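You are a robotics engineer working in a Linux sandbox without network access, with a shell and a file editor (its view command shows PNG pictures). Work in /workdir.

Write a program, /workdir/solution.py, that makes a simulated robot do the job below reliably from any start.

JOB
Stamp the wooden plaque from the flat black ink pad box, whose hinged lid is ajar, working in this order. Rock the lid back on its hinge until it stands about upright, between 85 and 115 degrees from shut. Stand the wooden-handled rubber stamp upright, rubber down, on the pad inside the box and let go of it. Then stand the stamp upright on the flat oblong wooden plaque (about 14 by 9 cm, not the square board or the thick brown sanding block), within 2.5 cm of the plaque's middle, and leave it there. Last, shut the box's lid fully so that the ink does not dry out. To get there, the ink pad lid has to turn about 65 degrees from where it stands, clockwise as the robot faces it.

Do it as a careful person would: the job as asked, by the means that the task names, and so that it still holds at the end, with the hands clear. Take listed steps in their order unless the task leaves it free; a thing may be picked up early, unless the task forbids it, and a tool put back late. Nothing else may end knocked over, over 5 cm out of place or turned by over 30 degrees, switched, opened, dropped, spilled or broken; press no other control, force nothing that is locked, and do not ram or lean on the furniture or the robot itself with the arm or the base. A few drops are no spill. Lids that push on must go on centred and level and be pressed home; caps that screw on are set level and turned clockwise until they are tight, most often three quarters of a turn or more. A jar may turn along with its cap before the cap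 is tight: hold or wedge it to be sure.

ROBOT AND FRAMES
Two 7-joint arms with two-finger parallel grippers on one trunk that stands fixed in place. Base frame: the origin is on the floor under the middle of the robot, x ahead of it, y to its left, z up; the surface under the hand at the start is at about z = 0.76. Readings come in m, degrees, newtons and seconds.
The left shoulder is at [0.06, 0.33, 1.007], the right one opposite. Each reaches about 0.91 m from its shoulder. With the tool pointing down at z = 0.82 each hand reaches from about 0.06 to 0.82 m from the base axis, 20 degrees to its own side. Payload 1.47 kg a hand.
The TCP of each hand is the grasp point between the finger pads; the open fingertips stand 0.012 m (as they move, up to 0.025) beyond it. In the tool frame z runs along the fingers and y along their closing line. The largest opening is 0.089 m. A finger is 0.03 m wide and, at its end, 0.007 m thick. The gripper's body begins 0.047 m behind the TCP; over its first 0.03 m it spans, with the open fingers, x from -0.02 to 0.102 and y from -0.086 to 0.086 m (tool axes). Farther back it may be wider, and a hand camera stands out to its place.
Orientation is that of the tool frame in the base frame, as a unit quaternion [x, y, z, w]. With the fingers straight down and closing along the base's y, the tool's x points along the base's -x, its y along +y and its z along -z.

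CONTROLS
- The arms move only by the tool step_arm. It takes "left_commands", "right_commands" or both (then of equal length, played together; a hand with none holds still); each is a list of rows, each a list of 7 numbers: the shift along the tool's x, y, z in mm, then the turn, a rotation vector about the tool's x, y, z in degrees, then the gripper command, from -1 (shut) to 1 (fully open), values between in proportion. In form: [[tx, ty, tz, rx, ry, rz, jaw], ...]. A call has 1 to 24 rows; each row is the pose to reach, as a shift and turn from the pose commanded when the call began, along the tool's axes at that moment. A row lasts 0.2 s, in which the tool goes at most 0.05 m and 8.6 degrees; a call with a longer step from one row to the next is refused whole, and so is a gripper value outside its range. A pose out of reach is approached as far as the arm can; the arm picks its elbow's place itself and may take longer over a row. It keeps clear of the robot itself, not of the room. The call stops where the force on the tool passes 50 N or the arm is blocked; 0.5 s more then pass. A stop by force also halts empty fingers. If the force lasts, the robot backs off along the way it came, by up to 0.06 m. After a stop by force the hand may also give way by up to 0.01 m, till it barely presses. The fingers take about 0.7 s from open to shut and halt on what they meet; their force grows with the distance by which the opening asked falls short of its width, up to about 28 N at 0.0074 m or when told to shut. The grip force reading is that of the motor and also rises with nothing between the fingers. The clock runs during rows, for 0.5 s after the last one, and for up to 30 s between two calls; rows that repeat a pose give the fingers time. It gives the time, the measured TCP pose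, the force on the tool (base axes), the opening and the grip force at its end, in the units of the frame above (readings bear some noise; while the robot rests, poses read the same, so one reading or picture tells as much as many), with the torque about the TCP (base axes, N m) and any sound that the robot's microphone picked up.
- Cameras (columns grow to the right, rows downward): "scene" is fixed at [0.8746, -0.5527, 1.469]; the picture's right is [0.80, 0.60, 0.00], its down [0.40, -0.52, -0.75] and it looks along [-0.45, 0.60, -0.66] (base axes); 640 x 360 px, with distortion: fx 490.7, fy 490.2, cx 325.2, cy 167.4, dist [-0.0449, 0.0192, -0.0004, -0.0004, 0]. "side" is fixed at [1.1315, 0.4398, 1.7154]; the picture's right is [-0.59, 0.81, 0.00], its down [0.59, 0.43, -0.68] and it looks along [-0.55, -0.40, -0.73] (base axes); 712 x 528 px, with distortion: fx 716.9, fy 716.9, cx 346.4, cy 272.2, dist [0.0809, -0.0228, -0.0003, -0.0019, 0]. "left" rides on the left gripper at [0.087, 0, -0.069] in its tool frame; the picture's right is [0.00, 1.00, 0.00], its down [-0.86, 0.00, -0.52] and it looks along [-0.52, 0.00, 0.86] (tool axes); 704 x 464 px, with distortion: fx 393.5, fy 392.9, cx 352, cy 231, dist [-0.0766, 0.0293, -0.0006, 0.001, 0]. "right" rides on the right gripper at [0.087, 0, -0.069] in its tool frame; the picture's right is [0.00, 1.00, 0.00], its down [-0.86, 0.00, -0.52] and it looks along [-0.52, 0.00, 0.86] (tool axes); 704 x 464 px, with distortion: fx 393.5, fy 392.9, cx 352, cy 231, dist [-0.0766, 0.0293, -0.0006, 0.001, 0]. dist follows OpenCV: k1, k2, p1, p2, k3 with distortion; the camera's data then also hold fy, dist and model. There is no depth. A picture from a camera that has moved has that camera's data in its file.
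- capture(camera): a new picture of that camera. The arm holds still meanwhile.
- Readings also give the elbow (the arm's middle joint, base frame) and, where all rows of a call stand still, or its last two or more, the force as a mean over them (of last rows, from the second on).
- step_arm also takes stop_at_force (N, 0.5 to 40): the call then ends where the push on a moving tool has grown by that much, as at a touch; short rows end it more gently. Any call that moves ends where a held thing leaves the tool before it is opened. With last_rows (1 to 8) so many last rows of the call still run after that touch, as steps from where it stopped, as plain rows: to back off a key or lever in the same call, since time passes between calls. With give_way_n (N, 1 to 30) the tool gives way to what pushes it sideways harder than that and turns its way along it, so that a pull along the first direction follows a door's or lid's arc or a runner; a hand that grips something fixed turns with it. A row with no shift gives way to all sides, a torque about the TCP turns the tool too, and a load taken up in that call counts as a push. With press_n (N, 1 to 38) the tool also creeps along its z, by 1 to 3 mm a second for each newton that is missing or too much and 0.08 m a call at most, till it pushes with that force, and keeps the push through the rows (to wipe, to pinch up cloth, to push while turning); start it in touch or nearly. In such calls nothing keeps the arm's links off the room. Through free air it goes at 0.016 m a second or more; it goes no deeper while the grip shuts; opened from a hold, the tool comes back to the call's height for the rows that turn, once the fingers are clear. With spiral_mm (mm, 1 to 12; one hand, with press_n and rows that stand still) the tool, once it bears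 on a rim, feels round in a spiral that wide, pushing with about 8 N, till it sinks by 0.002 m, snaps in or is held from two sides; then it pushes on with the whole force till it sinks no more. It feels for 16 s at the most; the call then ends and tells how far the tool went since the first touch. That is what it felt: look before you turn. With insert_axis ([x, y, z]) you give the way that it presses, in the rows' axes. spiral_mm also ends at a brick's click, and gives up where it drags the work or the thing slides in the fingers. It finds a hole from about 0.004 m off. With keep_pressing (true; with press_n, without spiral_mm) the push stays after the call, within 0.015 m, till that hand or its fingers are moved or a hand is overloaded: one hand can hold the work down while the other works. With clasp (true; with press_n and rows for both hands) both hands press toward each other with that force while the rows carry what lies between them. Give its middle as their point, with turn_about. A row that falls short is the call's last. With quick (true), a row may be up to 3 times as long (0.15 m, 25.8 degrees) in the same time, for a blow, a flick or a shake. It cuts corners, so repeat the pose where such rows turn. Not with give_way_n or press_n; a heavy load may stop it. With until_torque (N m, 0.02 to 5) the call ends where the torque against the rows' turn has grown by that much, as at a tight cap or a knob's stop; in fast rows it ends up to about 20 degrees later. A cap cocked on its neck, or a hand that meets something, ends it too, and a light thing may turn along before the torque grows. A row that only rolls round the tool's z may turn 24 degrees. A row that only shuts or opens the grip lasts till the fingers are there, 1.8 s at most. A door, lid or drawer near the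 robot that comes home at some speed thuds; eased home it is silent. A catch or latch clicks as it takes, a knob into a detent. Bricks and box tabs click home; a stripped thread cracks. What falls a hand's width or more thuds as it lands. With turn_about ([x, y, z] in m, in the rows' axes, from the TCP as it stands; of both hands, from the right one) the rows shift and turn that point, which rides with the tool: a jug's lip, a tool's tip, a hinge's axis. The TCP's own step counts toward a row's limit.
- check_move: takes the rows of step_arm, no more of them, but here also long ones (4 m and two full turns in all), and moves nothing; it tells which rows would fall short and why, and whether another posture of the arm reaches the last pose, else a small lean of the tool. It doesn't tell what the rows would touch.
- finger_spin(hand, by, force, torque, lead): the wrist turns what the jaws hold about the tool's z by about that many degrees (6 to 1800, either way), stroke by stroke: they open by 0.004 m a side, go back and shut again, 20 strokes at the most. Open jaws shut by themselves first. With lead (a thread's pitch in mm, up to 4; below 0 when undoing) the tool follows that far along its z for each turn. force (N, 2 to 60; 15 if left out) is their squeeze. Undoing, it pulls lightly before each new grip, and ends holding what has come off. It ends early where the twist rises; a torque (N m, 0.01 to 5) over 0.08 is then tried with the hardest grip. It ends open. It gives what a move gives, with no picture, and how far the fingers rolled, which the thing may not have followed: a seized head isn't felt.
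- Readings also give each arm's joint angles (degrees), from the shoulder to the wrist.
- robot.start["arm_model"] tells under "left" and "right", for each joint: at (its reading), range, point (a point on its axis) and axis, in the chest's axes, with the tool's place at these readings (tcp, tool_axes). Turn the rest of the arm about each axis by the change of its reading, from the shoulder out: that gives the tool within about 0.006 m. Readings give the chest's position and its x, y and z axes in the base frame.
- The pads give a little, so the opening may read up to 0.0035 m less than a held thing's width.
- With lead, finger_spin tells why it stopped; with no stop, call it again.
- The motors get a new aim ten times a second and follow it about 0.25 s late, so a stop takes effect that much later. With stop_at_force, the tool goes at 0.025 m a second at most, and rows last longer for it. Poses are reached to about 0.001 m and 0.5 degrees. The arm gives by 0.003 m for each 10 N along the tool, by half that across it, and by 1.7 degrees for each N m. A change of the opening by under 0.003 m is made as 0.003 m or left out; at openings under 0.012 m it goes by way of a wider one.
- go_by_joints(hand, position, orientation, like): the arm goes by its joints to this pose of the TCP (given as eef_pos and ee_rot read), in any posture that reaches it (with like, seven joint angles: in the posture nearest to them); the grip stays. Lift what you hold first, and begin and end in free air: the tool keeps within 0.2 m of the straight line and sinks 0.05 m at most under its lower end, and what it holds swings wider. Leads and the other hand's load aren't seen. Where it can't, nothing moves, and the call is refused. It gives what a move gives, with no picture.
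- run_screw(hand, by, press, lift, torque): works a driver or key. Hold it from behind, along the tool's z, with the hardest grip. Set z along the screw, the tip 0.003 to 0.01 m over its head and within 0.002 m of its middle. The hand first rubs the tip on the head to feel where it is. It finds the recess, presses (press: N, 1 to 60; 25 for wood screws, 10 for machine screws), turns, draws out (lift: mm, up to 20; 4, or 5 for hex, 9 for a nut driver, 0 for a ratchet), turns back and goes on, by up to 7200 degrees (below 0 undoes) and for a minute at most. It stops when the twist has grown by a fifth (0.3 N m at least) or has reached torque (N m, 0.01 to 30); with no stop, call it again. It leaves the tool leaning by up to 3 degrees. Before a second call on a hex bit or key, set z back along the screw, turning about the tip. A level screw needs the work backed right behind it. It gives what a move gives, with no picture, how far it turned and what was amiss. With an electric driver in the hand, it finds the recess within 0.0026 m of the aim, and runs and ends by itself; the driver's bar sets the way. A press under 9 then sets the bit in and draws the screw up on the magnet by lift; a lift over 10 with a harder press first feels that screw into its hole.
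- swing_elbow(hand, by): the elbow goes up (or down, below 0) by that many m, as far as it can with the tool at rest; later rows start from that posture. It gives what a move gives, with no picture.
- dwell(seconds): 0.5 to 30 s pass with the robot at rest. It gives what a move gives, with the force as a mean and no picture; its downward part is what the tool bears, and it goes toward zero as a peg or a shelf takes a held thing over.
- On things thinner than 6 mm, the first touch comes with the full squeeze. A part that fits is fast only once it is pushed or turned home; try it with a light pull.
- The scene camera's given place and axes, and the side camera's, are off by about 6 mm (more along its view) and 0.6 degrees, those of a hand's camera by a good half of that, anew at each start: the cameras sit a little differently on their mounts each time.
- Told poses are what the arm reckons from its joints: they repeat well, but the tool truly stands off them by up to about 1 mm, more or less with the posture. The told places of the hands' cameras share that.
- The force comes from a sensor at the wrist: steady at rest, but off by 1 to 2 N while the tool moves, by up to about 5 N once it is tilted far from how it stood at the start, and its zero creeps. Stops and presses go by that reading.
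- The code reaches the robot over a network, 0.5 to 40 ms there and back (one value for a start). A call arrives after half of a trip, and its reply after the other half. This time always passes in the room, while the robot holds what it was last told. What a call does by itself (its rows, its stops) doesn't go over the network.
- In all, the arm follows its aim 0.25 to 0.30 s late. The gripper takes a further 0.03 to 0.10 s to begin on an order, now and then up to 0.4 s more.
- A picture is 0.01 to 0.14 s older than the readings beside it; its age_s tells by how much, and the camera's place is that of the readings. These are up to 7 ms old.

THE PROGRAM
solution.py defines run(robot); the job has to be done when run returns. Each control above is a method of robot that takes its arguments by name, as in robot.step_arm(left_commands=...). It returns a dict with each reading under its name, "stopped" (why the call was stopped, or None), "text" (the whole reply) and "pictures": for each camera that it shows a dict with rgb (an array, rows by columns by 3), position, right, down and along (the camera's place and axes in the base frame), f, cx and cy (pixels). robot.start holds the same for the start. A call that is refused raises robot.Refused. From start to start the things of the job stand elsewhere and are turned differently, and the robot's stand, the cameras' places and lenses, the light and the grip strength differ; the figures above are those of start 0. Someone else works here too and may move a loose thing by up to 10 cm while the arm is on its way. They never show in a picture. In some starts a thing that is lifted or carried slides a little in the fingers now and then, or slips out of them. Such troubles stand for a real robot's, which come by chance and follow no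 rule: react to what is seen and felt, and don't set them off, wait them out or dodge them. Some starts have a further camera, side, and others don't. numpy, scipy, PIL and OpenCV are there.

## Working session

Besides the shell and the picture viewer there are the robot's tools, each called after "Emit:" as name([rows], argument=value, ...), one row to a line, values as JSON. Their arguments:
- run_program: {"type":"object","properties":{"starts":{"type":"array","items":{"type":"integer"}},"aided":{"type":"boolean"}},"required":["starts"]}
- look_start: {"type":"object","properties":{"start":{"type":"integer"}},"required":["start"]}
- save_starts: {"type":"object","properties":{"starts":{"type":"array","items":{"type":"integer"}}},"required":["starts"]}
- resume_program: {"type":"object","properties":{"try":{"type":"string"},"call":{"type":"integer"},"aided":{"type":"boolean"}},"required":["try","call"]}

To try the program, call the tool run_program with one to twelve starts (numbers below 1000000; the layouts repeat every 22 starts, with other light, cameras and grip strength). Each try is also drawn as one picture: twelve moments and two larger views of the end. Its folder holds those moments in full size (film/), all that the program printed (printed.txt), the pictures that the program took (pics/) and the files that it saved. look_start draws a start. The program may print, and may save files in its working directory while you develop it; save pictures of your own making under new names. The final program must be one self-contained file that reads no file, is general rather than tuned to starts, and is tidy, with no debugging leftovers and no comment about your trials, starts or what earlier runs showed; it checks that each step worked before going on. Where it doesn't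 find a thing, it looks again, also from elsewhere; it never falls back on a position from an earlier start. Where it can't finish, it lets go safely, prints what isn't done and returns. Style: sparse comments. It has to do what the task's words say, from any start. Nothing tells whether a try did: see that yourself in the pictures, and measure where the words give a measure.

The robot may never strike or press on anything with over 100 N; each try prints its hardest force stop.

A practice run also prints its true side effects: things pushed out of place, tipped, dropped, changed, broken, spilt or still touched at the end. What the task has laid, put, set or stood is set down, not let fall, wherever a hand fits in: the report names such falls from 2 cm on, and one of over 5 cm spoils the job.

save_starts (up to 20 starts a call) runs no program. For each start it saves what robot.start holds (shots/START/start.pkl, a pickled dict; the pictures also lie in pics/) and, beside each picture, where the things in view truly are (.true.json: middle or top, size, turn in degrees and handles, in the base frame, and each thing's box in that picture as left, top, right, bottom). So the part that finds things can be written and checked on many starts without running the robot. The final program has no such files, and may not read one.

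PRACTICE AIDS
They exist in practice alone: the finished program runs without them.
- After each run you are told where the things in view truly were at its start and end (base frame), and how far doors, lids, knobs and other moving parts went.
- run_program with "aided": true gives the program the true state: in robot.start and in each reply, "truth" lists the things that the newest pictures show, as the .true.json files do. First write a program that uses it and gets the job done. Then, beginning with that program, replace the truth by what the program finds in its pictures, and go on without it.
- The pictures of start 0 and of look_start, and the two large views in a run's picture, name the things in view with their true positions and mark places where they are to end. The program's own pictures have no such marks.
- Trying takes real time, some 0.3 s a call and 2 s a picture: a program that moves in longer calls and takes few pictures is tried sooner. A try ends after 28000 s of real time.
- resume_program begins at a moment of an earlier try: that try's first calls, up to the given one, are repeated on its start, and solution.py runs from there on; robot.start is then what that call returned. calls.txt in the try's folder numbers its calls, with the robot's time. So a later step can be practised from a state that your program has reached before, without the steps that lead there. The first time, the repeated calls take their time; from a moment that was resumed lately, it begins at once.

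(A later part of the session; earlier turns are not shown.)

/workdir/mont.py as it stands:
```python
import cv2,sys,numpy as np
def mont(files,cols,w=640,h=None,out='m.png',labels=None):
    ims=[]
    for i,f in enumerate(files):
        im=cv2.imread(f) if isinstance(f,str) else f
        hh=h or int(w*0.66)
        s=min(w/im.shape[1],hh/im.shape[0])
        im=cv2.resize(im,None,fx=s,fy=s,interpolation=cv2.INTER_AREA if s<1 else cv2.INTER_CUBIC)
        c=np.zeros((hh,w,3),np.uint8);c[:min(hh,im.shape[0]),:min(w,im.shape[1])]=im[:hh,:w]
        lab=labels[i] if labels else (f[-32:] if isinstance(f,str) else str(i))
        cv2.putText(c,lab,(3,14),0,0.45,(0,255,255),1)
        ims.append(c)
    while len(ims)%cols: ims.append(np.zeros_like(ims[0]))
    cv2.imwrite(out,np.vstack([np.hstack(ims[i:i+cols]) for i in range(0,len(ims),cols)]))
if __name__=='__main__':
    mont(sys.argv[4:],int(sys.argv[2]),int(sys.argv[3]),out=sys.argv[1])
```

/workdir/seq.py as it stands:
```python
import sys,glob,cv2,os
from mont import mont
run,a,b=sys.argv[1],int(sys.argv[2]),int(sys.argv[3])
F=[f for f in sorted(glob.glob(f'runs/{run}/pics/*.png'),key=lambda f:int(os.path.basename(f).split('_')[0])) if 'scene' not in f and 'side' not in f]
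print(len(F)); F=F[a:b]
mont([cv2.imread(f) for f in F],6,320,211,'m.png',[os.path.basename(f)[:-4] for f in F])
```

```bash
cd /workdir && sed -n 480,900p solution.py
```

```text
                options.append((cost + 20 * blocked + 0.5 * arm.parked, arm, [(p, R)]))
    return cheapest(options)


def finger_on_lid(box, angle, R, opening):
    """TCP at which the shut fingers touch the lid, from inside when opening, else from outside."""
    along, _, normal = box.lid_axes(angle).T
    down = unit(R[:, 2] - box.side * (R[:, 2] @ box.side))
    facing = np.sign(R[:, 0] @ box.front) * (-1 if opening else 1)
    if opening:
        tip = box.pivot + box.LID * along + OVERLAP * down
        tip -= normal * max(0, OVERLAP * down @ normal - box.HOLLOW)
    else:
        edge = box.pivot + box.LID * along + box.THICK * normal
        tip = edge + OVERLAP * (down if down @ normal > 0 else -along)
    p = tip - R @ [0.015 * facing, 0, TIP]
    if not opening:
        ends = p + lattice((-0.015, 0.015), (-0.007, 0.007), (TIP,)) @ R.T
        p += normal * max(0, box.THICK - ((ends - box.pivot) @ normal).min())
    return p


def lid_strokes(arms, box, end, solids):
    """Ways to push the lid to the angle end: hover, start, first touch, ..., last touch."""
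    opening = end > box.angle
    angles = np.linspace(box.angle, end, int(np.ceil(abs(end - box.angle) / (3 * DEG))) + 1)
    away = box.front * (1 if opening else -1)
    options = []
    for lean, side, flip in lattice((22, 12, 0, -12, -24), (0, -15, 15, -28, 28, -40, 40), (0, 1)):
        R = tool_axes(box.yaw + np.pi, lean * DEG, side * DEG) @ turn(UP * np.pi * flip)
        touches = [(finger_on_lid(box, angle, R, opening), R) for angle in angles]
        start = touches[0][0] + 0.012 * away
        if not opening:
            start += 0.008 * box.lid_axes(box.angle)[:, 2] * (box.angle < 70 * DEG)
        hover = start - HOVER * (R[:, 2] if opening and lean > 0 else -UP)
        poses = [(hover, R), (start, R)] + touches
        cost = crowding(poses[:2] + touches[::4] + touches[-1:], 0, solids) + (side / 30) ** 2
        body = hand_points(0)
        body = body[body[:, 2] < -0.03]
        for angle, (p, _) in list(zip(angles, touches))[::4]:
            if clearance(p + body @ R.T, Box([*box.q[:4], angle]).blocks()) < 0.004:
                cost = np.inf
        # A lid that is low is lifted on the slope of the fingers, so that the box is not shoved along.
        cost += ((22 - lean) / 14) ** 2 if opening and box.angle < 60 * DEG else (lean / 20) ** 2
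        options += [(cost + arm.strain(poses + [raised(poses[-1], HOVER)]), arm, poses) for arm in arms]
    return cheapest(options)


def pads_clear(hold, p, R, solids):
    return clearance(p + hand_points(hold.width) @ R.T, solids) > 0.001


class Grip:
    """How the stamp lies in a hand that takes it at the pose p, R."""

    def __init__(self, arm, stamp, hold, p, R):
        self.arm, self.hold, self.origin = arm, hold, (p, R)
        self.axes = R.T @ stamp.axes
        self.middle = (stamp.middle - p) @ R
        self.parts = [(part - p) @ R for part in stamp.parts()]
        self.points = np.vstack(self.parts)

    @property
    def firm(self):
        return abs(self.arm.opening - self.hold.width) < 0.008

    def pose(self, site, yaw):
        """The hand's pose at which the stamp touches down on the site."""
        R = turn(UP * yaw) @ turn([*site.stamp_tip, 0]) @ self.axes.T
        return self.lifted((site.top - R @ self.middle, R), site.top[2])

    def stamp_at(self, p, R):
        """The stamp as it would stand if it were let go at this pose."""
        foot = at_height(p + R @ self.middle, p[2] + (self.points @ R[2]).min())
        return Stamp([*foot, bearing(R @ self.axes[:, 0]), 0, 0])

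    def lifted(self, pose, height=CARRY):
        """The pose raised or lowered till the stamp's lowest point is at that height."""
        p, R = pose
        return at_height(p, height - (self.points @ R[2]).min()), R

    def cost(self, pose, solids):
        lean = np.arccos(np.clip(-pose[1][2, 2], -1, 1))
        cost = self.arm.strain([pose, raised(pose, HOVER)]) + (max(0, lean - 45 * DEG) / (10 * DEG)) ** 2
        if np.isinf(cost) or lean > 63 * DEG or not pads_clear(self.hold, *pose, solids):
            return np.inf
        return cost + crowding([pose], self.hold.opening, solids)


def pinches(stamp):
    """(cost, hold, the hand's axes): by the knob, and as a last resort by the block of a tipped stamp."""
    upright = stamp.tilt < 10 * DEG
    for lean in (0, 12, 22, 30, 38, 46) if upright else range(-30, 61, 10):
        for yaw in stamp.yaw + ALL_ROUND:
            R = tool_axes(yaw, lean * DEG)
            askew = np.arcsin(min(1, abs(R[:, 1] @ stamp.axes[:, 2]))) / DEG
            if askew < 31:
                yield askew / 10 + upright * ((lean - 15) / 25) ** 2, Stamp.KNOB, R
        for hold, line in zip((Stamp.ENDS, Stamp.SIDES) * 2, [*stamp.axes.T[:2], *-stamp.axes.T[:2]]):
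            if not upright and abs(line[2]) < 0.6:
                yield 8, hold, tool_axes(bearing(line) + np.pi / 2, lean * DEG, -np.arcsin(line[2]))


def grips(arms, stamp, solids):
    """Ways to take the stamp from above, with their costs; off the pads' middle where room is short."""
    offsets = lattice((0, -0.004, 0.004, -0.0075, 0.0075), (0,), np.arange(0, 0.018, 0.0025))
    obstacles = solids + stamp.blocks()
    descent = np.arange(0, HOVER, 0.008)[:, None, None] * UP
    options = []
    for cost, hold, R in pinches(stamp):
        hand = hand_points(hold.opening)
        hand = hand[hand[:, 2] > -0.05] @ R.T
        for offset in sorted(offsets, key=np.linalg.norm):
            p = stamp.at(hold.height) - R @ (offset + [0, 0, 0.003])
            if pads_clear(hold, p, R, solids) and clearance(np.vstack(p + hand + descent), obstacles) > 0.0035:
                for arm in arms:
                    grip = Grip(arm, stamp, hold, p, R)
                    options.append((cost + 200 * np.linalg.norm(offset) + grip.cost((p, R), solids), grip))
                break
    return cheapest(options, len(options))


def placings(grip, site, solids, axes_now):
    """Hand poses that put the held stamp on the site, with their costs."""
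    options = []
    for yaw in site.stamp_yaws:
        p, R = grip.pose(site, yaw)
        askew = abs(wrap(yaw - site.stamp_yaws[0], np.pi)) / (20 * DEG)
        cost = grip.cost((p, R), solids) + askew ** 2 * (1 if isinstance(site, Box) else 0.03)
        options.append((cost + 0.2 * abs(wrap(bearing(R[:, 1]) - bearing(axes_now[:, 1]))), (p, R)))
    return cheapest(options, 3)


def transfers(arms, stamp, sites, solids, clutter):
    """Ways to take the stamp and put it on one of the sites: (cost, grip, site, the hand's pose there)."""
    return cheapest([(cost + more + clutter.under(grip.origin) + clutter.under(end), grip, site, end)
                     for (cost, grip), site in itertools.product(grips(arms, stamp, solids), sites)
                     for more, end in placings(grip, site, solids, grip.origin[1])[:1]], 6)


def carry_route(grip, start, end, box, clutter):
    """Waypoints from start to end on which the hand and the stamp pass the raised lid, low if they can."""
    shape = np.vstack([grip.parts[0], grip.points[::4], hand_points(grip.hold.width)])
    posts = [at_height(box.foot + f * box.front + s * box.side, end[0][2])
             for f, s in ((0.09, 0), (0.02, 0.11), (0.02, -0.11), (-0.08, 0.12), (-0.08, -0.12))]
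    high = TABLE + Box.RIM + Box.LID + 0.02 - CARRY
    routes = [[raised(start, high), raised(end, high), end]]
    for stops in ((), (0,), (1,), (2,), (3, 1), (4, 2), (1, 3), (2, 4)):
        points = [posts[i] for i in stops] + [end[0]]
        routes += [[(p, start[1] if i < leg else end[1]) for i, p in enumerate(points)] for leg in range(len(points))]
    options = []
    for route in routes:
        poses = [start]
        for pose in route:
            poses += grip.arm.between(poses[-1], pose, 0.015, 10 * DEG)
        gap = clearance(np.vstack([p + shape @ R.T for p, R in poses]), box.blocks()[1:])
        track = np.array([p for p, _ in poses])
        steps = np.linalg.norm(np.diff(track, axis=0), axis=1)
        cost = 5 * steps.sum() + grip.arm.strain(poses) + 5 * max(0, 1 - gap / 0.02) ** 2 + 50 * (gap < 0.005)
        options.append((cost + (6 if route is routes[0] else 30 * steps @ clutter.at(track[1:])), route))
    return min(options, key=lambda option: option[0])[1]


# ---------------------------------------------------------------- seeing

CAMERA_AXES = np.array([[0, 1, 0], [-0.8556, 0, -0.5177], [-0.5177, 0, 0.8556]]).T
# Outline of one open finger in the tool frame: pairs of ends, listed with the finger to their right.
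FINGER_EDGES = 0.001 * np.array([
    [(15, 47.5, 10.9), (15, 51.5, 10.9)], [(15, 52.1, 10), (15, 52.2, -3)], [(15, 53.2, -9), (15, 53.3, -24)],
    [(-11, 44.5, 10.7), (10, 44.5, 10.75)], [(-14.4, 44.5, -16), (-14.15, 44.5, 6)]])


def ramp(values, low, high):
    return np.clip((values - low) / (high - low), 0, 1)


def sample(image, pixels):
    flat = pixels.reshape(-1, pixels.shape[-2], 2).astype(np.float32)
    values = cv2.remap(image, flat, None, cv2.INTER_LINEAR, borderMode=cv2.BORDER_REPLICATE)
    return values.reshape(pixels.shape[:-1] + image.shape[2:])


class View:
    """A picture with its camera's geometry and maps of what is dark and what is wood."""

    def __init__(self, picture, mount=np.zeros(6), opening=None):
        self.picture, self.opening = picture, opening
        self.told_axes = np.column_stack([picture[key] for key in ("right", "down", "along")])
        self.correct(mount)
        rgb = cv2.GaussianBlur(np.float32(picture["rgb"]), (0, 0), 0.8)
        self.size = np.array(rgb.shape[1::-1])
        pixels = self.project(lattice(np.arange(0.4, 0.95, 0.01), np.arange(-0.6, 0.6, 0.01), (TABLE,)))
        pixels = pixels[self.framed(pixels)]
        colours = sample(rgb, pixels) if len(pixels) > 200 else rgb[::8, ::8].reshape(-1, 3)
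        colours = colours[colours[:, 2] >= np.percentile(colours[:, 2], 55)]
        self.colour = rgb / np.float32(np.median(colours, axis=0) + 1)
        red, green, blue = self.colour.transpose(2, 0, 1)
        self.warmth = (red - blue) / (red + 0.15)
        rubber = ramp((red - green) / (red + 0.1), 0.10, 0.17) * ramp(red, 0.12, 0.20)
        self.maps = {"wood": np.maximum(ramp(self.warmth, 0.08, 0.20) * ramp(red, 0.22, 0.40), rubber)}
        self.maps["dark"] = (1 - ramp(red, 0.48, 0.72)) * (1 - self.maps["wood"])
        self.steps = {"wood": 4 * np.clip(self.warmth, 0, 0.26), "dark": -2 * np.minimum(red, 0.9)}
        self.tone = np.log(self.colour + 0.1)
        grain = np.linalg.norm(self.tone - np.roll(self.tone, (2, 2), (0, 1)), axis=2)
        self.roughness = np.float32(cv2.medianBlur(np.uint8(255 * np.minimum(grain, 1)), 31)) / 255
        self.busy = np.max([*self.maps.values(), ramp(cv2.GaussianBlur(grain, (0, 0), 3), 0.09, 0.18)], axis=0)
        self.hidden = np.zeros(red.shape, np.uint8)
        if opening is not None:
            self.hide_fingers()

    def correct(self, mount):
        self.place = self.picture["position"] + self.told_axes @ mount[:3]
        self.axes = self.told_axes @ turn(mount[3:])

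    def from_tool(self, points):
        return self.picture["position"] + (points - CAMERA_PLACE) @ CAMERA_AXES @ self.told_axes.T

    def project(self, points):
        local = (points - self.place) @ self.axes
        depth = np.maximum(local[..., 2], 0.01)
        x, y = np.clip(local[..., 0] / depth, -2, 2), np.clip(local[..., 1] / depth, -2, 2)
        k1, k2, p1, p2, k3 = self.picture.get("dist", np.zeros(5))
        r = x * x + y * y
        bounded = np.minimum(r, 1.3)
        gain = 1 + bounded * (k1 + bounded * (k2 + bounded * k3))
        f = self.picture["f"]
        u = f * (x * gain + 2 * p1 * x * y + p2 * (r + 2 * x * x))
        v = self.picture.get("fy", f) * (y * gain + 2 * p2 * x * y + p1 * (r + 2 * y * y))
        return np.stack([u + self.picture["cx"], v + self.picture["cy"]], axis=-1)

    def framed(self, pixels):
        return ((pixels > 3) & (pixels < self.size - 4)).all(axis=-1)

    def hide(self, points):
        hull = cv2.convexHull(np.int32(self.project(points).round()))
        cv2.fillConvexPoly(self.hidden, hull, 1)
        cv2.polylines(self.hidden, [hull], True, 1, 9)

    def hide_fingers(self):
        half, tip = self.opening / 2, fingertip(self.opening)
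        for sign in (-1, 1):
            for outer, front, back in ((0.009, 0, 0.045), (0.017, 0.02, 0.045), (0.024, 0.038, 0.07),
                                       (0.04, 0.05, 0.07)):
                corners = lattice((-0.016, 0.016), (sign * half, sign * (half + outer)), (tip - front, tip - back))
                self.hide(self.from_tool(corners))


def edge_offsets(image, pixels, normals, reach):
    """Distance along each outward normal to the nearest strong fall of the image, and its height."""
    steps = np.arange(-reach - 3, reach + 4)
    profile = sample(image, pixels[:, None] + steps[:, None] * normals[:, None])
    fall = (profile[:, :-4] + profile[:, 1:-3] - profile[:, 3:-1] - profile[:, 4:]) / 2
    if fall.ndim == 3:
        fall = np.linalg.norm(fall, axis=2)
    middle = fall[:, 1:-1]
    peaks = (middle >= fall[:, :-2]) & (middle >= fall[:, 2:])
    best = np.argmax(np.minimum(middle, 0.8) * peaks * np.exp(-0.7 * (steps[3:-3] / reach) ** 2), axis=1)
    rows = np.arange(len(pixels))
    before, at, after = (fall[rows, best + k] for k in range(3))
    fraction = np.clip(0.5 * (after - before) / np.maximum(2 * at - before - after, 1e-6), -0.5, 0.5)
    return best - reach + fraction, at * peaks[rows, best]


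def slopes(function, q):
    value = function(q)
    return value, np.stack([(function(q + 1e-5 * e) - value) / 1e-5 for e in np.eye(len(q))], axis=-1)


def finger_outline(view):
    along = np.linspace(0, 1, 10)[:, None, None]
    points, normals = [], []
    for sign in (-1, 1):
        edges = FINGER_EDGES * [1, sign, 1]
        ends = view.project(view.from_tool(edges))
        run = ends[:, 1] - ends[:, 0]
        normal = sign * run[:, ::-1] * [1, -1] / np.linalg.norm(run, axis=1, keepdims=True)
        points.append((edges[:, 0] * (1 - along) + edges[:, 1] * along).reshape(-1, 3))
        normals.append(np.tile(normal, (len(along), 1)))
    return view.from_tool(np.vstack(points)), np.vstack(normals)


def fit_mount(view):
    """How a hand camera sits on its mount, from its picture of the open fingers; and how sure that is."""
    def pixels_at(mount):
        view.correct(mount)
        return view.project(points)

    def best_shift(forward):
        trials = pixels_at(np.array([0, 0, forward, 0, 0, 0])) + shifts[:, None]
        contrast = (sample(image, trials - 3 * normals) - sample(image, trials + 3 * normals)).mean(axis=1)
        depth = np.median((points - view.place) @ view.axes[:, 2])
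        return contrast.max(), [*(-shifts[contrast.argmax()] * depth / view.picture["f"]), forward, 0, 0, 0]

    view.correct(np.zeros(6))
    points, normals = finger_outline(view)
    image = -2 * np.minimum(view.colour[..., 0], 0.8)
    shifts = lattice(range(-36, 37, 2), range(-36, 37, 2))
    mount = np.array(max(map(best_shift, np.arange(-0.012, 0.013, 0.002)))[1])
    prior = np.diag(np.array([0.002, 0.002, 0.01] + [0.2 * DEG] * 3) ** -2.0)
    for reach in (8, 6, 4, 3, 3, 3):
        pixels, change = slopes(pixels_at, mount)
        offsets, heights = edge_offsets(image, pixels, normals, reach)
        weights = ramp(heights, 0.15, 0.5) / (1 + (3 * offsets / reach) ** 2) * view.framed(pixels)
        J = np.einsum("ni,nik->nk", normals, change)
        mount = mount + np.linalg.solve(J.T * weights @ J + prior, J.T * weights @ offsets - prior @ mount)
    view.correct(mount)
    return mount, np.mean((np.abs(offsets) < 1) & (heights > 0.3))


def outline(thing, view, count):
    """Points on the visible edges as weights over the vertices; their normals, rim flags and groups."""
    parts = thing.parts()
    pixels = view.project(np.vstack(parts))
    hulls, first = [], 0
    for part in parts:
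        ring = first + cv2.convexHull(np.float32(pixels[first:first + len(part)]), returnPoints=False).ravel()
        run = pixels[np.roll(ring, -1)] - pixels[ring]
        length = np.linalg.norm(run, axis=1) + 1e-9
        hulls.append((ring, length, run[:, ::-1] * [1, -1] / length[:, None],
                      np.linalg.norm(part.mean(axis=0) - view.place)))
        first += len(part)
    spacing = sum(hull[1].sum() for hull in hulls) / count
    found = []
    for index, (ring, length, normal, depth) in enumerate(hulls):
        place = np.interp(np.arange(spacing / 2, length.sum(), spacing), np.r_[0, np.cumsum(length)],
                          np.arange(len(ring) + 1))
        edge = np.minimum(place.astype(int), len(ring) - 1)
        mix = np.zeros((len(edge), len(pixels)))
        mix[np.arange(len(edge)), ring[edge]] = 1 - (place - edge)
        mix[np.arange(len(edge)), np.roll(ring, -1)[edge]] += place - edge
        rim = np.ones(len(edge), bool)
        keep = mix[:, thing.SEAMS].sum(axis=1) < 0.99
        for k, (other, _, sides, other_depth) in enumerate(hulls):
            if k != index:
                # Of two edges that coincide, the earlier part's counts.
                out = (mix @ pixels @ sides.T - (pixels[other] * sides).sum(axis=1)).max(axis=1)
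                outside = out > (1 if k < index else -1)
                rim &= outside
                keep &= outside | (out < -1) & (thing.shade == "wood" and depth < other_depth)
        found.append((mix[keep], normal[edge][keep], rim[keep], np.full(keep.sum(), thing.GROUPS[index])))
    return [np.concatenate(column) for column in zip(*found)]


def in_sight(thing, view, pixels, inner):
    """Which outline points are neither out of the picture nor behind the fingers or another thing."""
    other = view.maps["dark" if thing.shade == "wood" else "wood"]
    return view.framed(pixels) & (sample(view.hidden, pixels) == 0) & (sample(other, inner) < 0.6)


def edge_evidence(thing, view, pixels, normals, rim, reach):
    """Where the picture's edges lie along the normals, and how clear they are."""
    offsets, heights = edge_offsets(view.steps[thing.shade], pixels, normals, reach)
    tone_offsets, tone_heights = edge_offsets(view.tone, pixels, normals, reach)
    clear = ramp(heights, 0.15, 0.4)
    tone_clear = thing.trust_in_tone * ramp(tone_heights - 1.5 * sample(view.roughness, pixels), 0.02, 0.14)
    # Against the same shade, or against black, the change of tone is what shows the edge.
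    beyond = pixels + (reach + 2) * normals
    alike = (sample(view.maps[thing.shade], beyond) > 0.7) | (sample(view.maps["dark"], beyond) > 0.7)
    by_tone = ~rim | alike & (tone_clear >= clear)
    return np.where(by_tone, tone_offsets, offsets), np.where(by_tone, tone_clear, clear)


def pixels_per_metre(view, point):
    return view.picture["f"] / max(0.05, (point - view.place) @ view.axes[:, 2])


def pooled(thing, support, seen, groups, least_seen):
    """Mean support of the points in sight; each group of parts has to bear its share."""
    means = [(support * seen)[..., groups == g].sum(axis=-1)
             / np.maximum(seen[..., groups == g].sum(axis=-1), least_seen * max(np.sum(groups == g), len(groups) / 6))
             for g in set(thing.GROUPS)]
    return np.prod(means, axis=0) ** (1 / len(means))


def agreement(thing, view, least_seen=0.75):
    """From 0 to 1: how much of the thing's outline the picture bears out."""
    mix, normals, rim, groups = outline(thing, view, 200)
    pixels = view.project(mix @ np.vstack(thing.parts()))
    inner = pixels - 3 * normals
    offsets, strengths = edge_evidence(thing, view, pixels, normals, rim, 3)
    slack = max(1.0, 0.0007 * pixels_per_metre(view, thing.foot))
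    filled = ramp(sample(view.maps[thing.shade], inner), 0.2, 0.6)
    support = filled * (0.1 + 0.9 * strengths * (1 - ramp(np.abs(offsets), slack, 2 * slack)))
    return pooled(thing, support, in_sight(thing, view, pixels, inner), groups, least_seen)


def refine(thing, views, spread=None):
    """Pull the outline onto the pictures' edges; spread says how far each parameter may stray."""
    kind, start = type(thing), thing.q
    prior = np.diag((np.array(spread or thing.SPREAD) + 1e-6) ** -2.0)
    for reach in np.array([1.4, 1.4, 1, 0.7, 0.5, 0.35, 0.35, 0.35]) * thing.grain:
        matrix, vector = prior.copy(), prior @ (start - thing.q)
        for view in views:
            mix, normals, rim, _ = outline(thing, view, 200)
            pixels, change = slopes(lambda q: view.project(mix @ np.vstack(kind(q).parts())), thing.q)
            span = max(2, round(reach * pixels_per_metre(view, thing.foot)))
            offsets, weights = edge_evidence(thing, view, pixels, normals, rim, span)
            edges = pixels + offsets[:, None] * normals
            weights = weights * in_sight(thing, view, edges, edges - 3 * normals) / (1 + (2.5 * offsets / span) ** 2)
            J = np.einsum("ni,nik->nk", normals, change)
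            matrix += 0.3 * J.T * weights @ J
            vector += 0.3 * J.T * weights @ offsets
        thing = kind(thing.q + np.linalg.solve(matrix, vector))
    return thing


def shifted(thing, view):
    """The fit that only slides and turns the thing on its support."""
    return refine(thing, [view], thing.SPREAD[:4] + (0,) * (len(thing.q) - 4))


def sweep(shapes, view, low, high, count):
    """Slide the shapes, given at x = y = 0, over a rectangle of the table; the best distinct places."""
    kind = type(shapes[0])
    shade = view.maps[kind.shade]
    steps = np.arange(-4.5, 5) * kind.grain
    cell, found = 10 * kind.grain, []
    square = lattice(steps, steps, (0,))
    for middle in lattice(*(np.arange(a, b + cell / 2, cell) for a, b in zip(low[:2], high[:2])), (0,)):
        places = middle + square
        margin = max(2, 0.8 * kind.grain * pixels_per_metre(view, middle + UP * TABLE))
```

```bash
cd /workdir && sed -n 900,1358p solution.py
```

```text
        margin = max(2, 0.8 * kind.grain * pixels_per_metre(view, middle + UP * TABLE))
        cores = view.project(places[:, None, None] + np.array([shape.cores for shape in shapes]))
        cores = cores.reshape(len(places), -1, 2)
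        filled = (sample(shade, cores) > 0.4) & view.framed(cores)
        for shape, likely in zip(shapes, filled.reshape(len(places), len(shapes), -1).mean(axis=2).T > 0.7):
            if not likely.any():
                continue
            mix, normals, rim, groups = outline(shape.moved(middle), view, 80)
            pixels = view.project(places[likely, None] + mix @ np.vstack(shape.parts()))
            inner, outer = pixels - margin * normals, pixels + margin * normals
            contrast = 1 - sample(shade, outer)
            if kind is Stamp:
                tone = np.linalg.norm(sample(view.tone, inner) - sample(view.tone, outer), axis=-1)
                contrast = np.maximum(contrast * rim, ramp(tone - 2 * sample(view.roughness, pixels), 0.02, 0.25))
            support = sample(shade, inner) * (0.1 + 0.9 * contrast)
            score = pooled(shape, support, in_sight(shape, view, pixels, inner), groups, 0.75)
            found += [(score[i], shape, places[likely][i]) for i in np.argsort(-score)[:10] if score[i] > 0.3]
    best = []
    for _, shape, place in sorted(found, key=lambda f: -f[0])[:1500]:
        near = [other for other in best if apart(place + shape.middle, other.middle) < 0.035]
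        if len(near) < count / 3 and len(best) < count:
            thing = shape.moved(place)
            if all(thing.gap_to(other) > 2 * kind.grain for other in near):
                best.append(thing)
    return best


def matches(kind, view, low, high, seeds=(), count=36):
    """Distinct fits within a rectangle of the table, with their agreement, the best first."""
    fits = [refine(thing, [view]) for thing in [*seeds, *sweep(kind.shapes(), view, low, high, count)]]
    best = []
    for score, fit in sorted(((agreement(fit, view), fit) for fit in fits), key=lambda f: -f[0]):
        if score > 0.4 and all(fit.gap_to(other) > kind.grain for _, other in best):
            best.append((score, fit))
    return best


def joint_fit(thing, views):
    """One fit for several pictures, each of which may be off by a little; and its mean agreement."""
    thing = refine(thing, views)
    shift = (0.002, 0.002) + (0,) * (len(thing.q) - 2)
    fits = [refine(thing, [view], shift) for view in views]
    score = np.mean([agreement(fit, view) for fit, view in zip(fits, views)])
    score -= 20 * max(0, apart(fits[0].foot, fits[-1].foot) - 0.006)
    return score, type(thing)(np.mean([fit.q for fit in fits], axis=0))


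def candidates(kind, views):
    """Where overviews of the table suggest the thing, the likeliest place first."""
    per_view = [matches(kind, view, *WORKSPACE) for view in views]

    def backing(thing):
        return sum(max([score for score, fit in fits if fit.gap_to(thing) < 0.04], default=0) ** 6
                   for fits in per_view)

    best = []
    for _, thing in sorted(itertools.chain(*per_view), key=lambda f: -backing(f[1]) - f[0]):
        if all(apart(thing.middle, other.middle) > 0.05 for other in best):
            best.append(thing)
    return best


class Clutter:
    """Places near which no overview shows that there is free air just above the table."""
    CELL = 0.005

    def __init__(self, views):
        self.low = WORKSPACE[0] - 0.1
        xs, ys = (np.arange(a, b, self.CELL) for a, b in zip(self.low, WORKSPACE[1] + 0.1))
        self.layers = {}
        for height in (0, CARRY - TABLE):
            points = lattice(xs, ys, (TABLE + height,)).reshape(len(xs), len(ys), 3)
            taken = np.ones(points.shape[:2], np.float32)
            for view in views:
                pixels = view.project(points)
                taken = np.minimum(taken, np.where(view.framed(pixels), sample(view.busy, pixels), 1))
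            disc = cv2.getStructuringElement(cv2.MORPH_ELLIPSE, (15, 15))
            self.layers[height > 0] = cv2.blur(cv2.dilate(cv2.medianBlur(np.float32(taken), 3), disc), (5, 5))
        self.near_edge = xs[np.argmax(self.layers[False].mean(axis=1) < 0.7)]

    def cells(self, points):
        return (points[..., :2] - self.low)[..., ::-1] / self.CELL

    def at(self, points, aloft=True):
        return sample(self.layers[aloft], self.cells(points))

    def forget(self, thing):
        """Clear the place of a thing that is about to be taken away."""
        for layer in self.layers.values():
            cv2.circle(layer, np.int32(self.cells(thing.middle)).tolist(), round(0.07 / self.CELL), 0, -1)

    def under(self, pose):
        """Cost of the gripper's body hanging low where something may stand."""
        shape = hand_points(0)
        points = pose[0] + shape[shape[:, 2] < -0.045] @ pose[1].T
        low = 1 - ramp(points[:, 2] - TABLE, 0.04, 0.075)
        return 3 * np.max(self.at(points) * low * (points[:, 0] > self.near_edge + 0.02))

    def free_places(self, near, solids, count=6):
        places = lattice(np.arange(0.4, 0.73, 0.02), np.arange(-0.4, 0.41, 0.02), (TABLE,))
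        places = places[distances(places, solids) > 0.06]
        cost = np.linalg.norm(places[:, :2] - near[:2], axis=1) + self.at(places, aloft=False)
        found = []
        for place in places[np.argsort(cost)]:
            if len(found) < count and all(apart(place, other) > 0.05 for other in found):
                found.append(place)
        return found


# ---------------------------------------------------------------- the job

STATIONS = ((0.53, 0.24, 0), (0.62, 0.22, -35), (0.48, 0.42, 25))
SIGHTLINES = np.array([(180, 25), (110, 32), (250, 32), (0, 5)]) * DEG


class Job:
    def __init__(self, robot):
        self.robot = robot
        self.arms = [Arm(robot, "left"), Arm(robot, "right")]
        self.fixed_cameras = [name for name in ("scene", "side") if name in robot.start["pictures"]]
        self.mounts = {arm.name: (np.zeros(6), 0.45) for arm in self.arms}
        self.known, self.fresh, self.doubted = {}, set(), []
        self.overviews, self.clutter, self.felt, self.grip = [], None, [], None
        for arm in self.arms:
            self.calibrate(arm, robot.start["pictures"].get(arm.name))

    # Looking

    def calibrate(self, arm, picture):
        if picture and arm.opening > MAX_OPENING - 0.001 and self.mounts[arm.name][1] < 0.95:
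            self.mounts[arm.name] = max(self.mounts[arm.name], fit_mount(View(picture)), key=lambda m: m[1])

    def view(self, arm):
        picture = self.robot.capture(camera=arm.name)["pictures"][arm.name]
        self.calibrate(arm, picture)
        view = View(picture, self.mounts[arm.name][0], arm.opening)
        if self.grip:
            for part in self.grip.parts:
                view.hide(view.from_tool(part))
        return view

    def fixed_views(self):
        return [View(self.robot.capture(camera=name)["pictures"][name]) for name in self.fixed_cameras]

    def survey(self, station=STATIONS[0]):
        x, y, yaw = station
        for arm in self.arms:
            arm.travel([(np.array([x, arm.outward * y, TABLE + 0.36]), tool_axes(arm.outward * yaw * DEG, 38 * DEG))])
            arm.set_opening(MAX_OPENING)
        self.overviews = [self.view(arm) for arm in self.arms] + self.fixed_views()
        self.clutter = Clutter(self.overviews)

    def guesses(self, kind):
        if kind in self.known:
            yield self.known[kind]
        else:
            yield from candidates(kind, self.overviews)[:2]
        for station in () if self.grip else STATIONS:
            self.survey(station)
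            yield from candidates(kind, self.overviews)[:3]

    def inspect(self, guess):
        """The thing at or near the guess, as close pictures show it; None if they do not."""
        kind, views, fits = type(guess), [], []
        sightlines = list(SIGHTLINES)
        if kind is Box:
            # Seen from its front, an open box has the outline of one that faces the other way.
            sightlines[:3] = sorted(sightlines[:3], key=lambda line: abs(np.cos(line[0] - guess.yaw)))
        for toward, slant in sightlines:
            lid = self.known[Box].blocks()[1:] if kind is not Box and Box in self.known else []
            arm, _ = self.reach(viewpoints(self.arms, guess.middle, toward, slant, lid, self.grip), quietly=True)
            if arm is None:
                continue
            if not self.grip:
                arm.set_opening(MAX_OPENING)
            views = views[-1:] + [self.view(arm)]
            fit = refine(guess, views[-1:])
            unmoved = guess is self.known.get(kind) and apart(fit.foot, guess.foot) < 0.01
            if unmoved and agreement(fit, views[-1]) > kind.SURE:
                return fit
            earlier = fits[:2]
            fits = matches(kind, views[-1], guess.middle - 0.15, guess.middle + 0.15, [guess])[:6]
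            if fits:
                score, best = max((joint_fit(fit, views) for _, fit in fits + earlier), key=lambda f: f[0])
                # The lid's edges are faint against a dark floor; less will do where the box is known to be.
                expected = kind is Box and Box in self.known and apart(best.foot, self.known[Box].foot) < 0.01
                if len(views) == 2 and score > kind.LIKELY - 0.08 * expected:
                    return best
                if fits[0][0] > kind.LIKELY - 0.1:
                    guess = fits[0][1]
        return None

    def locate(self, kind):
        for guess in self.guesses(kind):
            thing = self.inspect(guess)
            if thing:
                return self.learn(thing)
        raise (Setback if self.grip else GiveUp)(f"the {kind.name} was not found")

    def learn(self, thing):
        thing = self.known[type(thing)] = thing.settled(self.known.values())
        self.fresh.add(type(thing))
        return thing

    def recall(self, kind):
        return self.known[kind] if kind in self.fresh else self.locate(kind)

    def still_there(self, thing, view, least_seen):
        """The thing as the picture shows it, or None if that is not about where it was."""
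        fit = shifted(thing, view)
        if agreement(fit, view, least_seen) > thing.UNMOVED and fit.gap_to(thing) < 0.012:
            return self.learn(fit)
        # Where a proper look has already proved such a doubt wrong, the picture is at fault.
        if any(type(other) is type(thing) and other.gap_to(thing) < 0.006 for other in self.doubted):
            return thing
        self.doubted.append(thing)
        return None

    def seems_moved(self, thing):
        """Whether the fixed cameras show the thing more clearly somewhere else than where it was."""
        fits = [match for view in self.fixed_views()
                for match in matches(type(thing), view, thing.middle - 0.13, thing.middle + 0.13, [thing])]
        here = max([score for score, fit in fits if fit.gap_to(thing) < 0.035], default=0)
        return any(score > max(0.65, here + 0.1) for score, _ in fits)

    def confirm(self, thing, arm, least_seen):
        seen = self.still_there(thing, self.view(arm), least_seen)
        if seen is None:
            raise Setback(f"the {thing.name} is no longer where it was")
        return seen

    # Moving

    def solids(self):
        things = [self.known[kind] for kind in (Box, Plaque) if kind in self.known]
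        return [block for thing in things for block in thing.blocks()] + self.felt

    def reach(self, options, quietly=False):
        """Bring a hand to the start of the first of these (cost, arm, poses) that it can follow."""
        for index, (_, arm, poses) in enumerate(options):
            for other in self.arms:
                if other is not arm:
                    other.park()
            if arm.travel(poses):
                return arm, index
        if quietly:
            return None, None
        raise Setback("no hand reaches the place")

    def push_lid(self, box, end):
        solids = self.known[Stamp].blocks() if Stamp in self.known else []
        options = lid_strokes(self.arms, box, end, solids)
        arm, index = self.reach(options)
        seen = self.confirm(box, arm, 0.6)
        _, start, *touches = [(p + seen.foot - box.foot, R) for p, R in options[index][2]]
        arm.set_opening(0)
        if arm.move(*start, step=0.005, stop_at_force=4):
            raise Setback("the fingers met something on their way to the lid")
        self.confirm(seen, arm, 0.3)
        jammed = arm.follow(arm.through(touches[:1], step=0.004) + touches[1:], stop_at_force=8)
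        self.known[Box] = Box([*seen.q[:4], end])
        self.fresh.discard(Box)
        if jammed or end > 10 * DEG:
            arm.move(arm.position + 0.015 * unit(start[0] - touches[0][0]), step=0.01)
        return arm

    def pick_up(self, stamp, options):
        """Take the stamp in the first of these ways that a hand can follow; returns the site it is for."""
        routes = []
        for cost, grip, _, end in options:
            up = grip.lifted(grip.origin)
            route = carry_route(grip, up, grip.lifted(end), self.known[Box], self.clutter)
            routes.append((cost, grip.arm, [raised(grip.origin, HOVER), grip.origin, up, *route, end]))
        arm, index = self.reach(routes)
        _, grip, site, _ = options[index]
        arm.set_opening(grip.hold.opening)
        seen = self.confirm(stamp, arm, 0.6)
        p = grip.origin[0] + seen.at(grip.hold.height) - stamp.at(grip.hold.height)
        if arm.move(p, grip.origin[1], step=0.005, stop_at_force=4):
            if arm.position[2] > p[2] + 0.004:
                self.felt += arm.under_fingertips()
                raise Setback("the fingers met something on their way to the stamp")
            arm.move(arm.position + UP * 0.004)
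        self.confirm(seen, arm, 0.3)
        arm.set_opening(0)
        self.fresh.discard(Stamp)
        self.grip = Grip(arm, seen, grip.hold, arm.position, arm.axes)
        self.carry([])
        self.carry([self.grip.lifted(self.grip.origin)], step=0.008)
        self.felt = []
        return site

    def carry(self, route, step=0.02):
        arm = self.grip.arm
        stopped = arm.follow(arm.through(route, step=step, swing=5 * DEG))
        if not self.grip.firm:
            self.known[Stamp] = Stamp([*at_height(arm.position, TABLE), self.known[Stamp].yaw, 0, 0])
            if arm.opening > 0.005:
                raise Setback("the stamp is not held properly")
            self.grip = None
            raise Setback("the stamp is not in the fingers")
        if stopped:
            raise Setback("the stamp could not be carried on")

    def route_to(self, site):
        """Poses that take the held stamp over the site, and the pose to set it down."""
        grip, arm = self.grip, self.grip.arm
        for _, end in placings(grip, site, self.solids(), arm.axes):
            if arm.position[2] > TRAVEL - 0.01:
                route = [(at_height(end[0], arm.position[2]), end[1]), grip.lifted(end)]
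            else:
                route = carry_route(grip, (arm.position, arm.axes), grip.lifted(end), self.known[Box], self.clutter)
            if arm.can_follow(route + [end]):
                return arm.through(route, step=0.02, swing=5 * DEG), end
        raise Setback("the hand does not reach the place for the stamp")

    def bring_over(self, site):
        """Carry the stamp over the site, following it if it has been moved; the pose to set it down."""
        for attempt in range(4):
            route, end = self.route_to(site)
            if isinstance(site, Box) and attempt == 0:
                # If the box has been moved its lid may be in the way, so look while still well short of it.
                far = list(itertools.takewhile(lambda pose: apart(pose[0], site.foot) > 0.19, route))
                self.carry(far)
                route = [] if self.seems_moved(site) else route[len(far):]
            self.carry(route)
            if isinstance(site, Spot):
                return site, end
            seen = route and self.still_there(site, self.view(self.grip.arm), 0.3)
            if seen:
                return seen, (end[0] + seen.top - site.top, end[1])
            site = self.locate(type(site))
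            self.carry([])
            if isinstance(site, Box) and not site.is_open:
                raise Setback("the lid no longer stands upright")
        raise Setback("the place for the stamp does not stay put")

    def set_down(self, end):
        grip, arm = self.grip, self.grip.arm
        self.carry([grip.lifted(end)], step=0.01)
        arm.move(*raised(end, -0.02), step=0.0015, stop_at_force=3)
        self.known[Stamp] = grip.stamp_at(arm.position, arm.axes)
        self.grip = None
        arm.set_opening(grip.hold.opening)
        arm.move(arm.position + UP * HOVER, step=0.015)
        return arm

    def move_aside(self, stamp, site):
        """Put the stamp on a bare spot: upright if a hand can, else lying with its knob toward the robot."""
        self.survey()
        self.clutter.forget(stamp)
        solids = self.solids()
        tipped = stamp.tilt > 25 * DEG
        places = self.clutter.free_places(stamp.middle if tipped else (stamp.foot + site.top) / 2, solids)
        if tipped:
            tip = stamp.q[4:6]
            yaws = np.pi + stamp.yaw - bearing(stamp.axes[:, 2]) + np.array([0, -20, 20, -40, 40]) * DEG
            # Let go a little short of upright, it settles on its rubber and the hand can stay steep.
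            plans = [[Spot(place, unit(tip) * [16 * DEG, 24 * DEG]) for place in places],
                     [Spot(place, tip, yaws) for place in places], [Spot(place, tip) for place in places]]
        else:
            plans = [[Spot(place) for place in places
                      if transfers(self.arms, Stamp([*place, 0, 0, 0]), [site], solids, self.clutter)]]
        options = [way for spots in plans for way in transfers(self.arms, stamp, spots, solids, self.clutter)]
        self.set_down(self.bring_over(self.pick_up(stamp, options))[1])
        return self.locate(Stamp)

    def stand_stamp_on(self, kind):
        site, stamp = self.recall(kind), self.recall(Stamp)
        self.recall(Box)
        for _ in range(4):
            self.clutter.forget(stamp)
            options = transfers(self.arms, stamp, [site], self.solids(), self.clutter)
            if options and stamp.tilt < 60 * DEG:
                break
            stamp = self.move_aside(stamp, site)
        self.pick_up(stamp, options)
        site, end = self.bring_over(site)
        view = self.view(self.set_down(end))
        for thing in (site, self.known[Stamp]):
            fit = shifted(thing, view) if thing is site else refine(thing, [view])
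            if agreement(fit, view, 0.6) > thing.LIKELY and fit.gap_to(thing) < 0.012:
                self.learn(fit)
            else:
                self.fresh.discard(type(thing))
        if not self.recall(kind).bears(self.recall(Stamp)):
            raise Setback(f"the stamp does not stand in the middle of the {kind.name}")

    def clear_hands(self):
        """Put back what is held, or down at once if it is slipping, and lift the hands out of the way."""
        grip, self.grip = self.grip, None
        if grip:
            arm = grip.arm
            if not arm.is_at(*grip.origin):
                if grip.firm:
                    arm.travel([grip.lifted(grip.origin)])
                arm.move(at_height(arm.position, grip.origin[0][2] - 0.02), step=0.002, stop_at_force=3)
            arm.set_opening(grip.hold.opening)
        for arm in self.arms:
            arm.rise()

    # The steps

    def open_lid(self):
        box = self.recall(Box)
        if not box.is_open:
            self.push_lid(box, Box.OPEN)
            if not self.locate(Box).is_open:
                raise Setback("the lid does not stand upright")

    def ink_stamp(self):
        self.open_lid()
        self.stand_stamp_on(Box)

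    def stamp_plaque(self):
        self.stand_stamp_on(Plaque)

    def shut_lid(self):
        box = self.locate(Box)
        arm = self.push_lid(box, min(5 * DEG, box.angle - DEG))
        arm.move(arm.position - UP * 0.016, step=0.0006, stop_at_force=3)
        gap = clearance(arm.position + hand_points(0) @ arm.axes.T, []) - Box.RIM - Box.THICK
        self.known[Box] = Box([*self.known[Box].q[:4], 0])
        if self.locate(Box).angle > 5 * DEG or abs(gap) > 0.003:
            raise Setback("the lid is not shut")

    def check_stamp(self):
        if not self.locate(Plaque).bears(self.locate(Stamp)):
            self.stand_stamp_on(Plaque)

    def persist(self, step, tries=15):
        for _ in range(tries):
            try:
                return step()
            except (Setback, self.robot.Refused) as setback:
                reason = setback
                self.clear_hands()
                self.fresh.clear()
        raise GiveUp(reason)


def run(robot):
    job = Job(robot)
    to_do = [("open the lid", job.open_lid), ("ink the stamp", job.ink_stamp),
             ("stand the stamp on the plaque", job.stamp_plaque), ("shut the lid", job.shut_lid),
             ("make sure that the stamp still stands on the plaque", job.check_stamp)]
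    try:
        job.survey()
        while to_do:
            job.persist(to_do[0][1])
            to_do.pop(0)
    except (GiveUp, robot.Refused) as reason:
        print(f"Stopped: {reason}. Not done: {'; '.join(task for task, _ in to_do)}.")
    try:
        job.clear_hands()
        for arm in job.arms:
            arm.park()
    except robot.Refused as reason:
        print(f"The hands could not be parked: {reason}")
```

View /workdir/m.png

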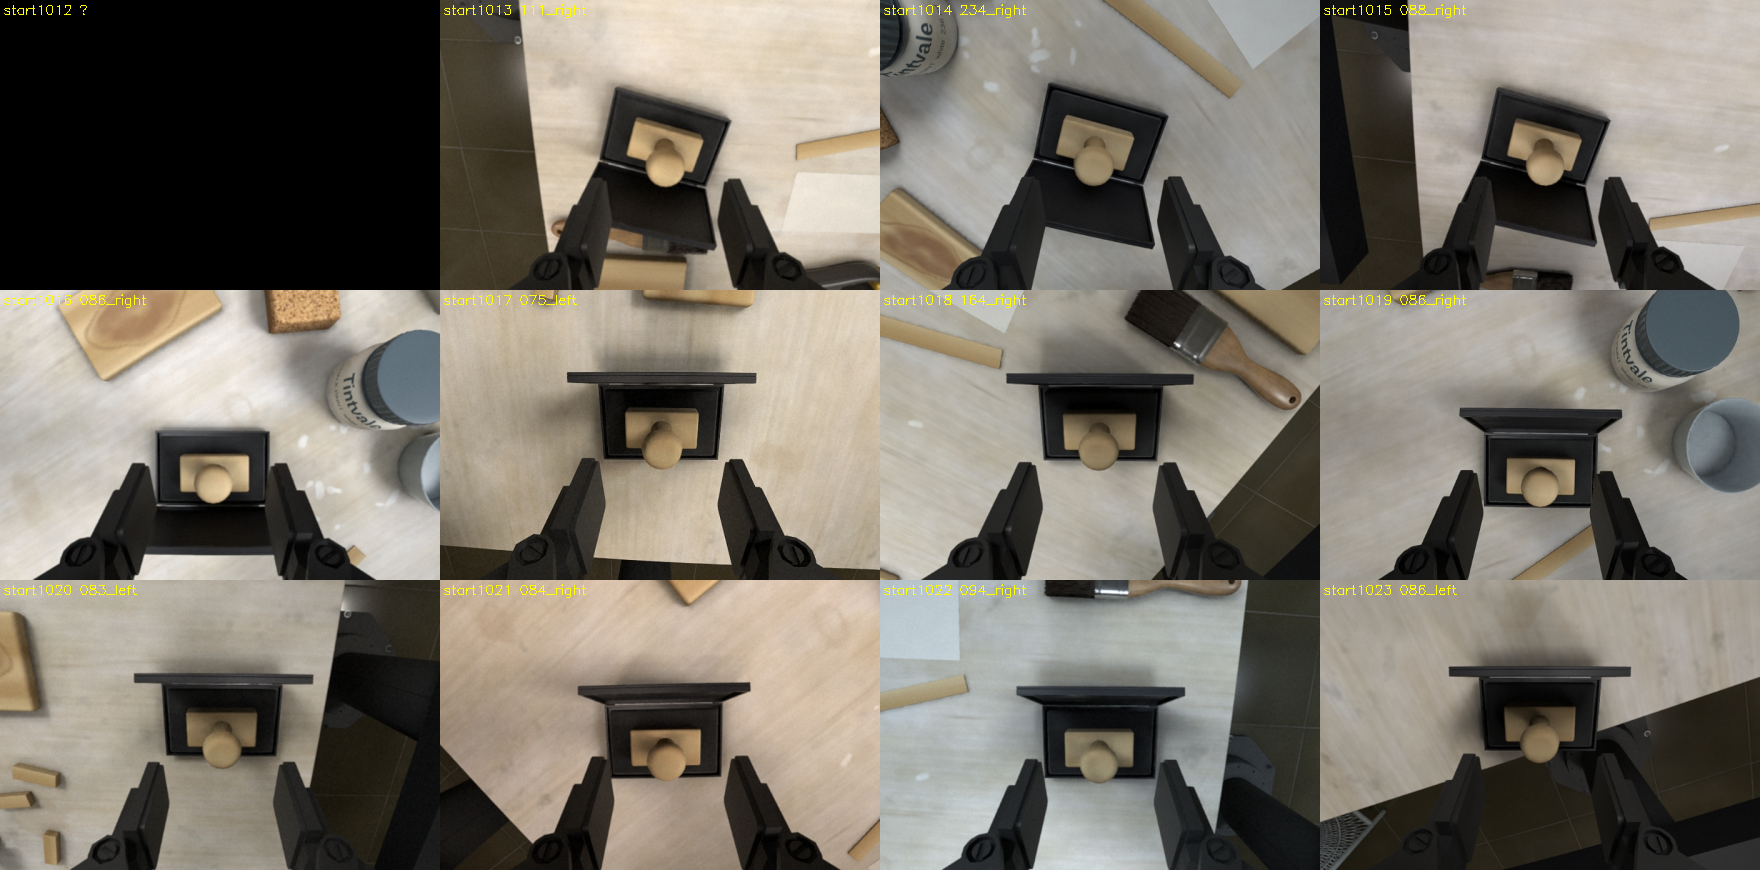

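```bash
cd /workdir && python seq.py 024_start1012 0 42 && cp m.png m1012.png; for s in 1013 1014 1018 1022; do python seq.py 024_start$s 0 48 && cp m.png m${s}a.png; done; for s in 1014 1018; do python seq.py 024_start$s 48 96 && cp m.png m${s}b.png; done; ls m10*
```

```text
28
43
50
65
39
50
65
m1012.png
m1013a.png
m1014a.png
m1014b.png
m1018a.png
m1018b.png
m1022a.png
```

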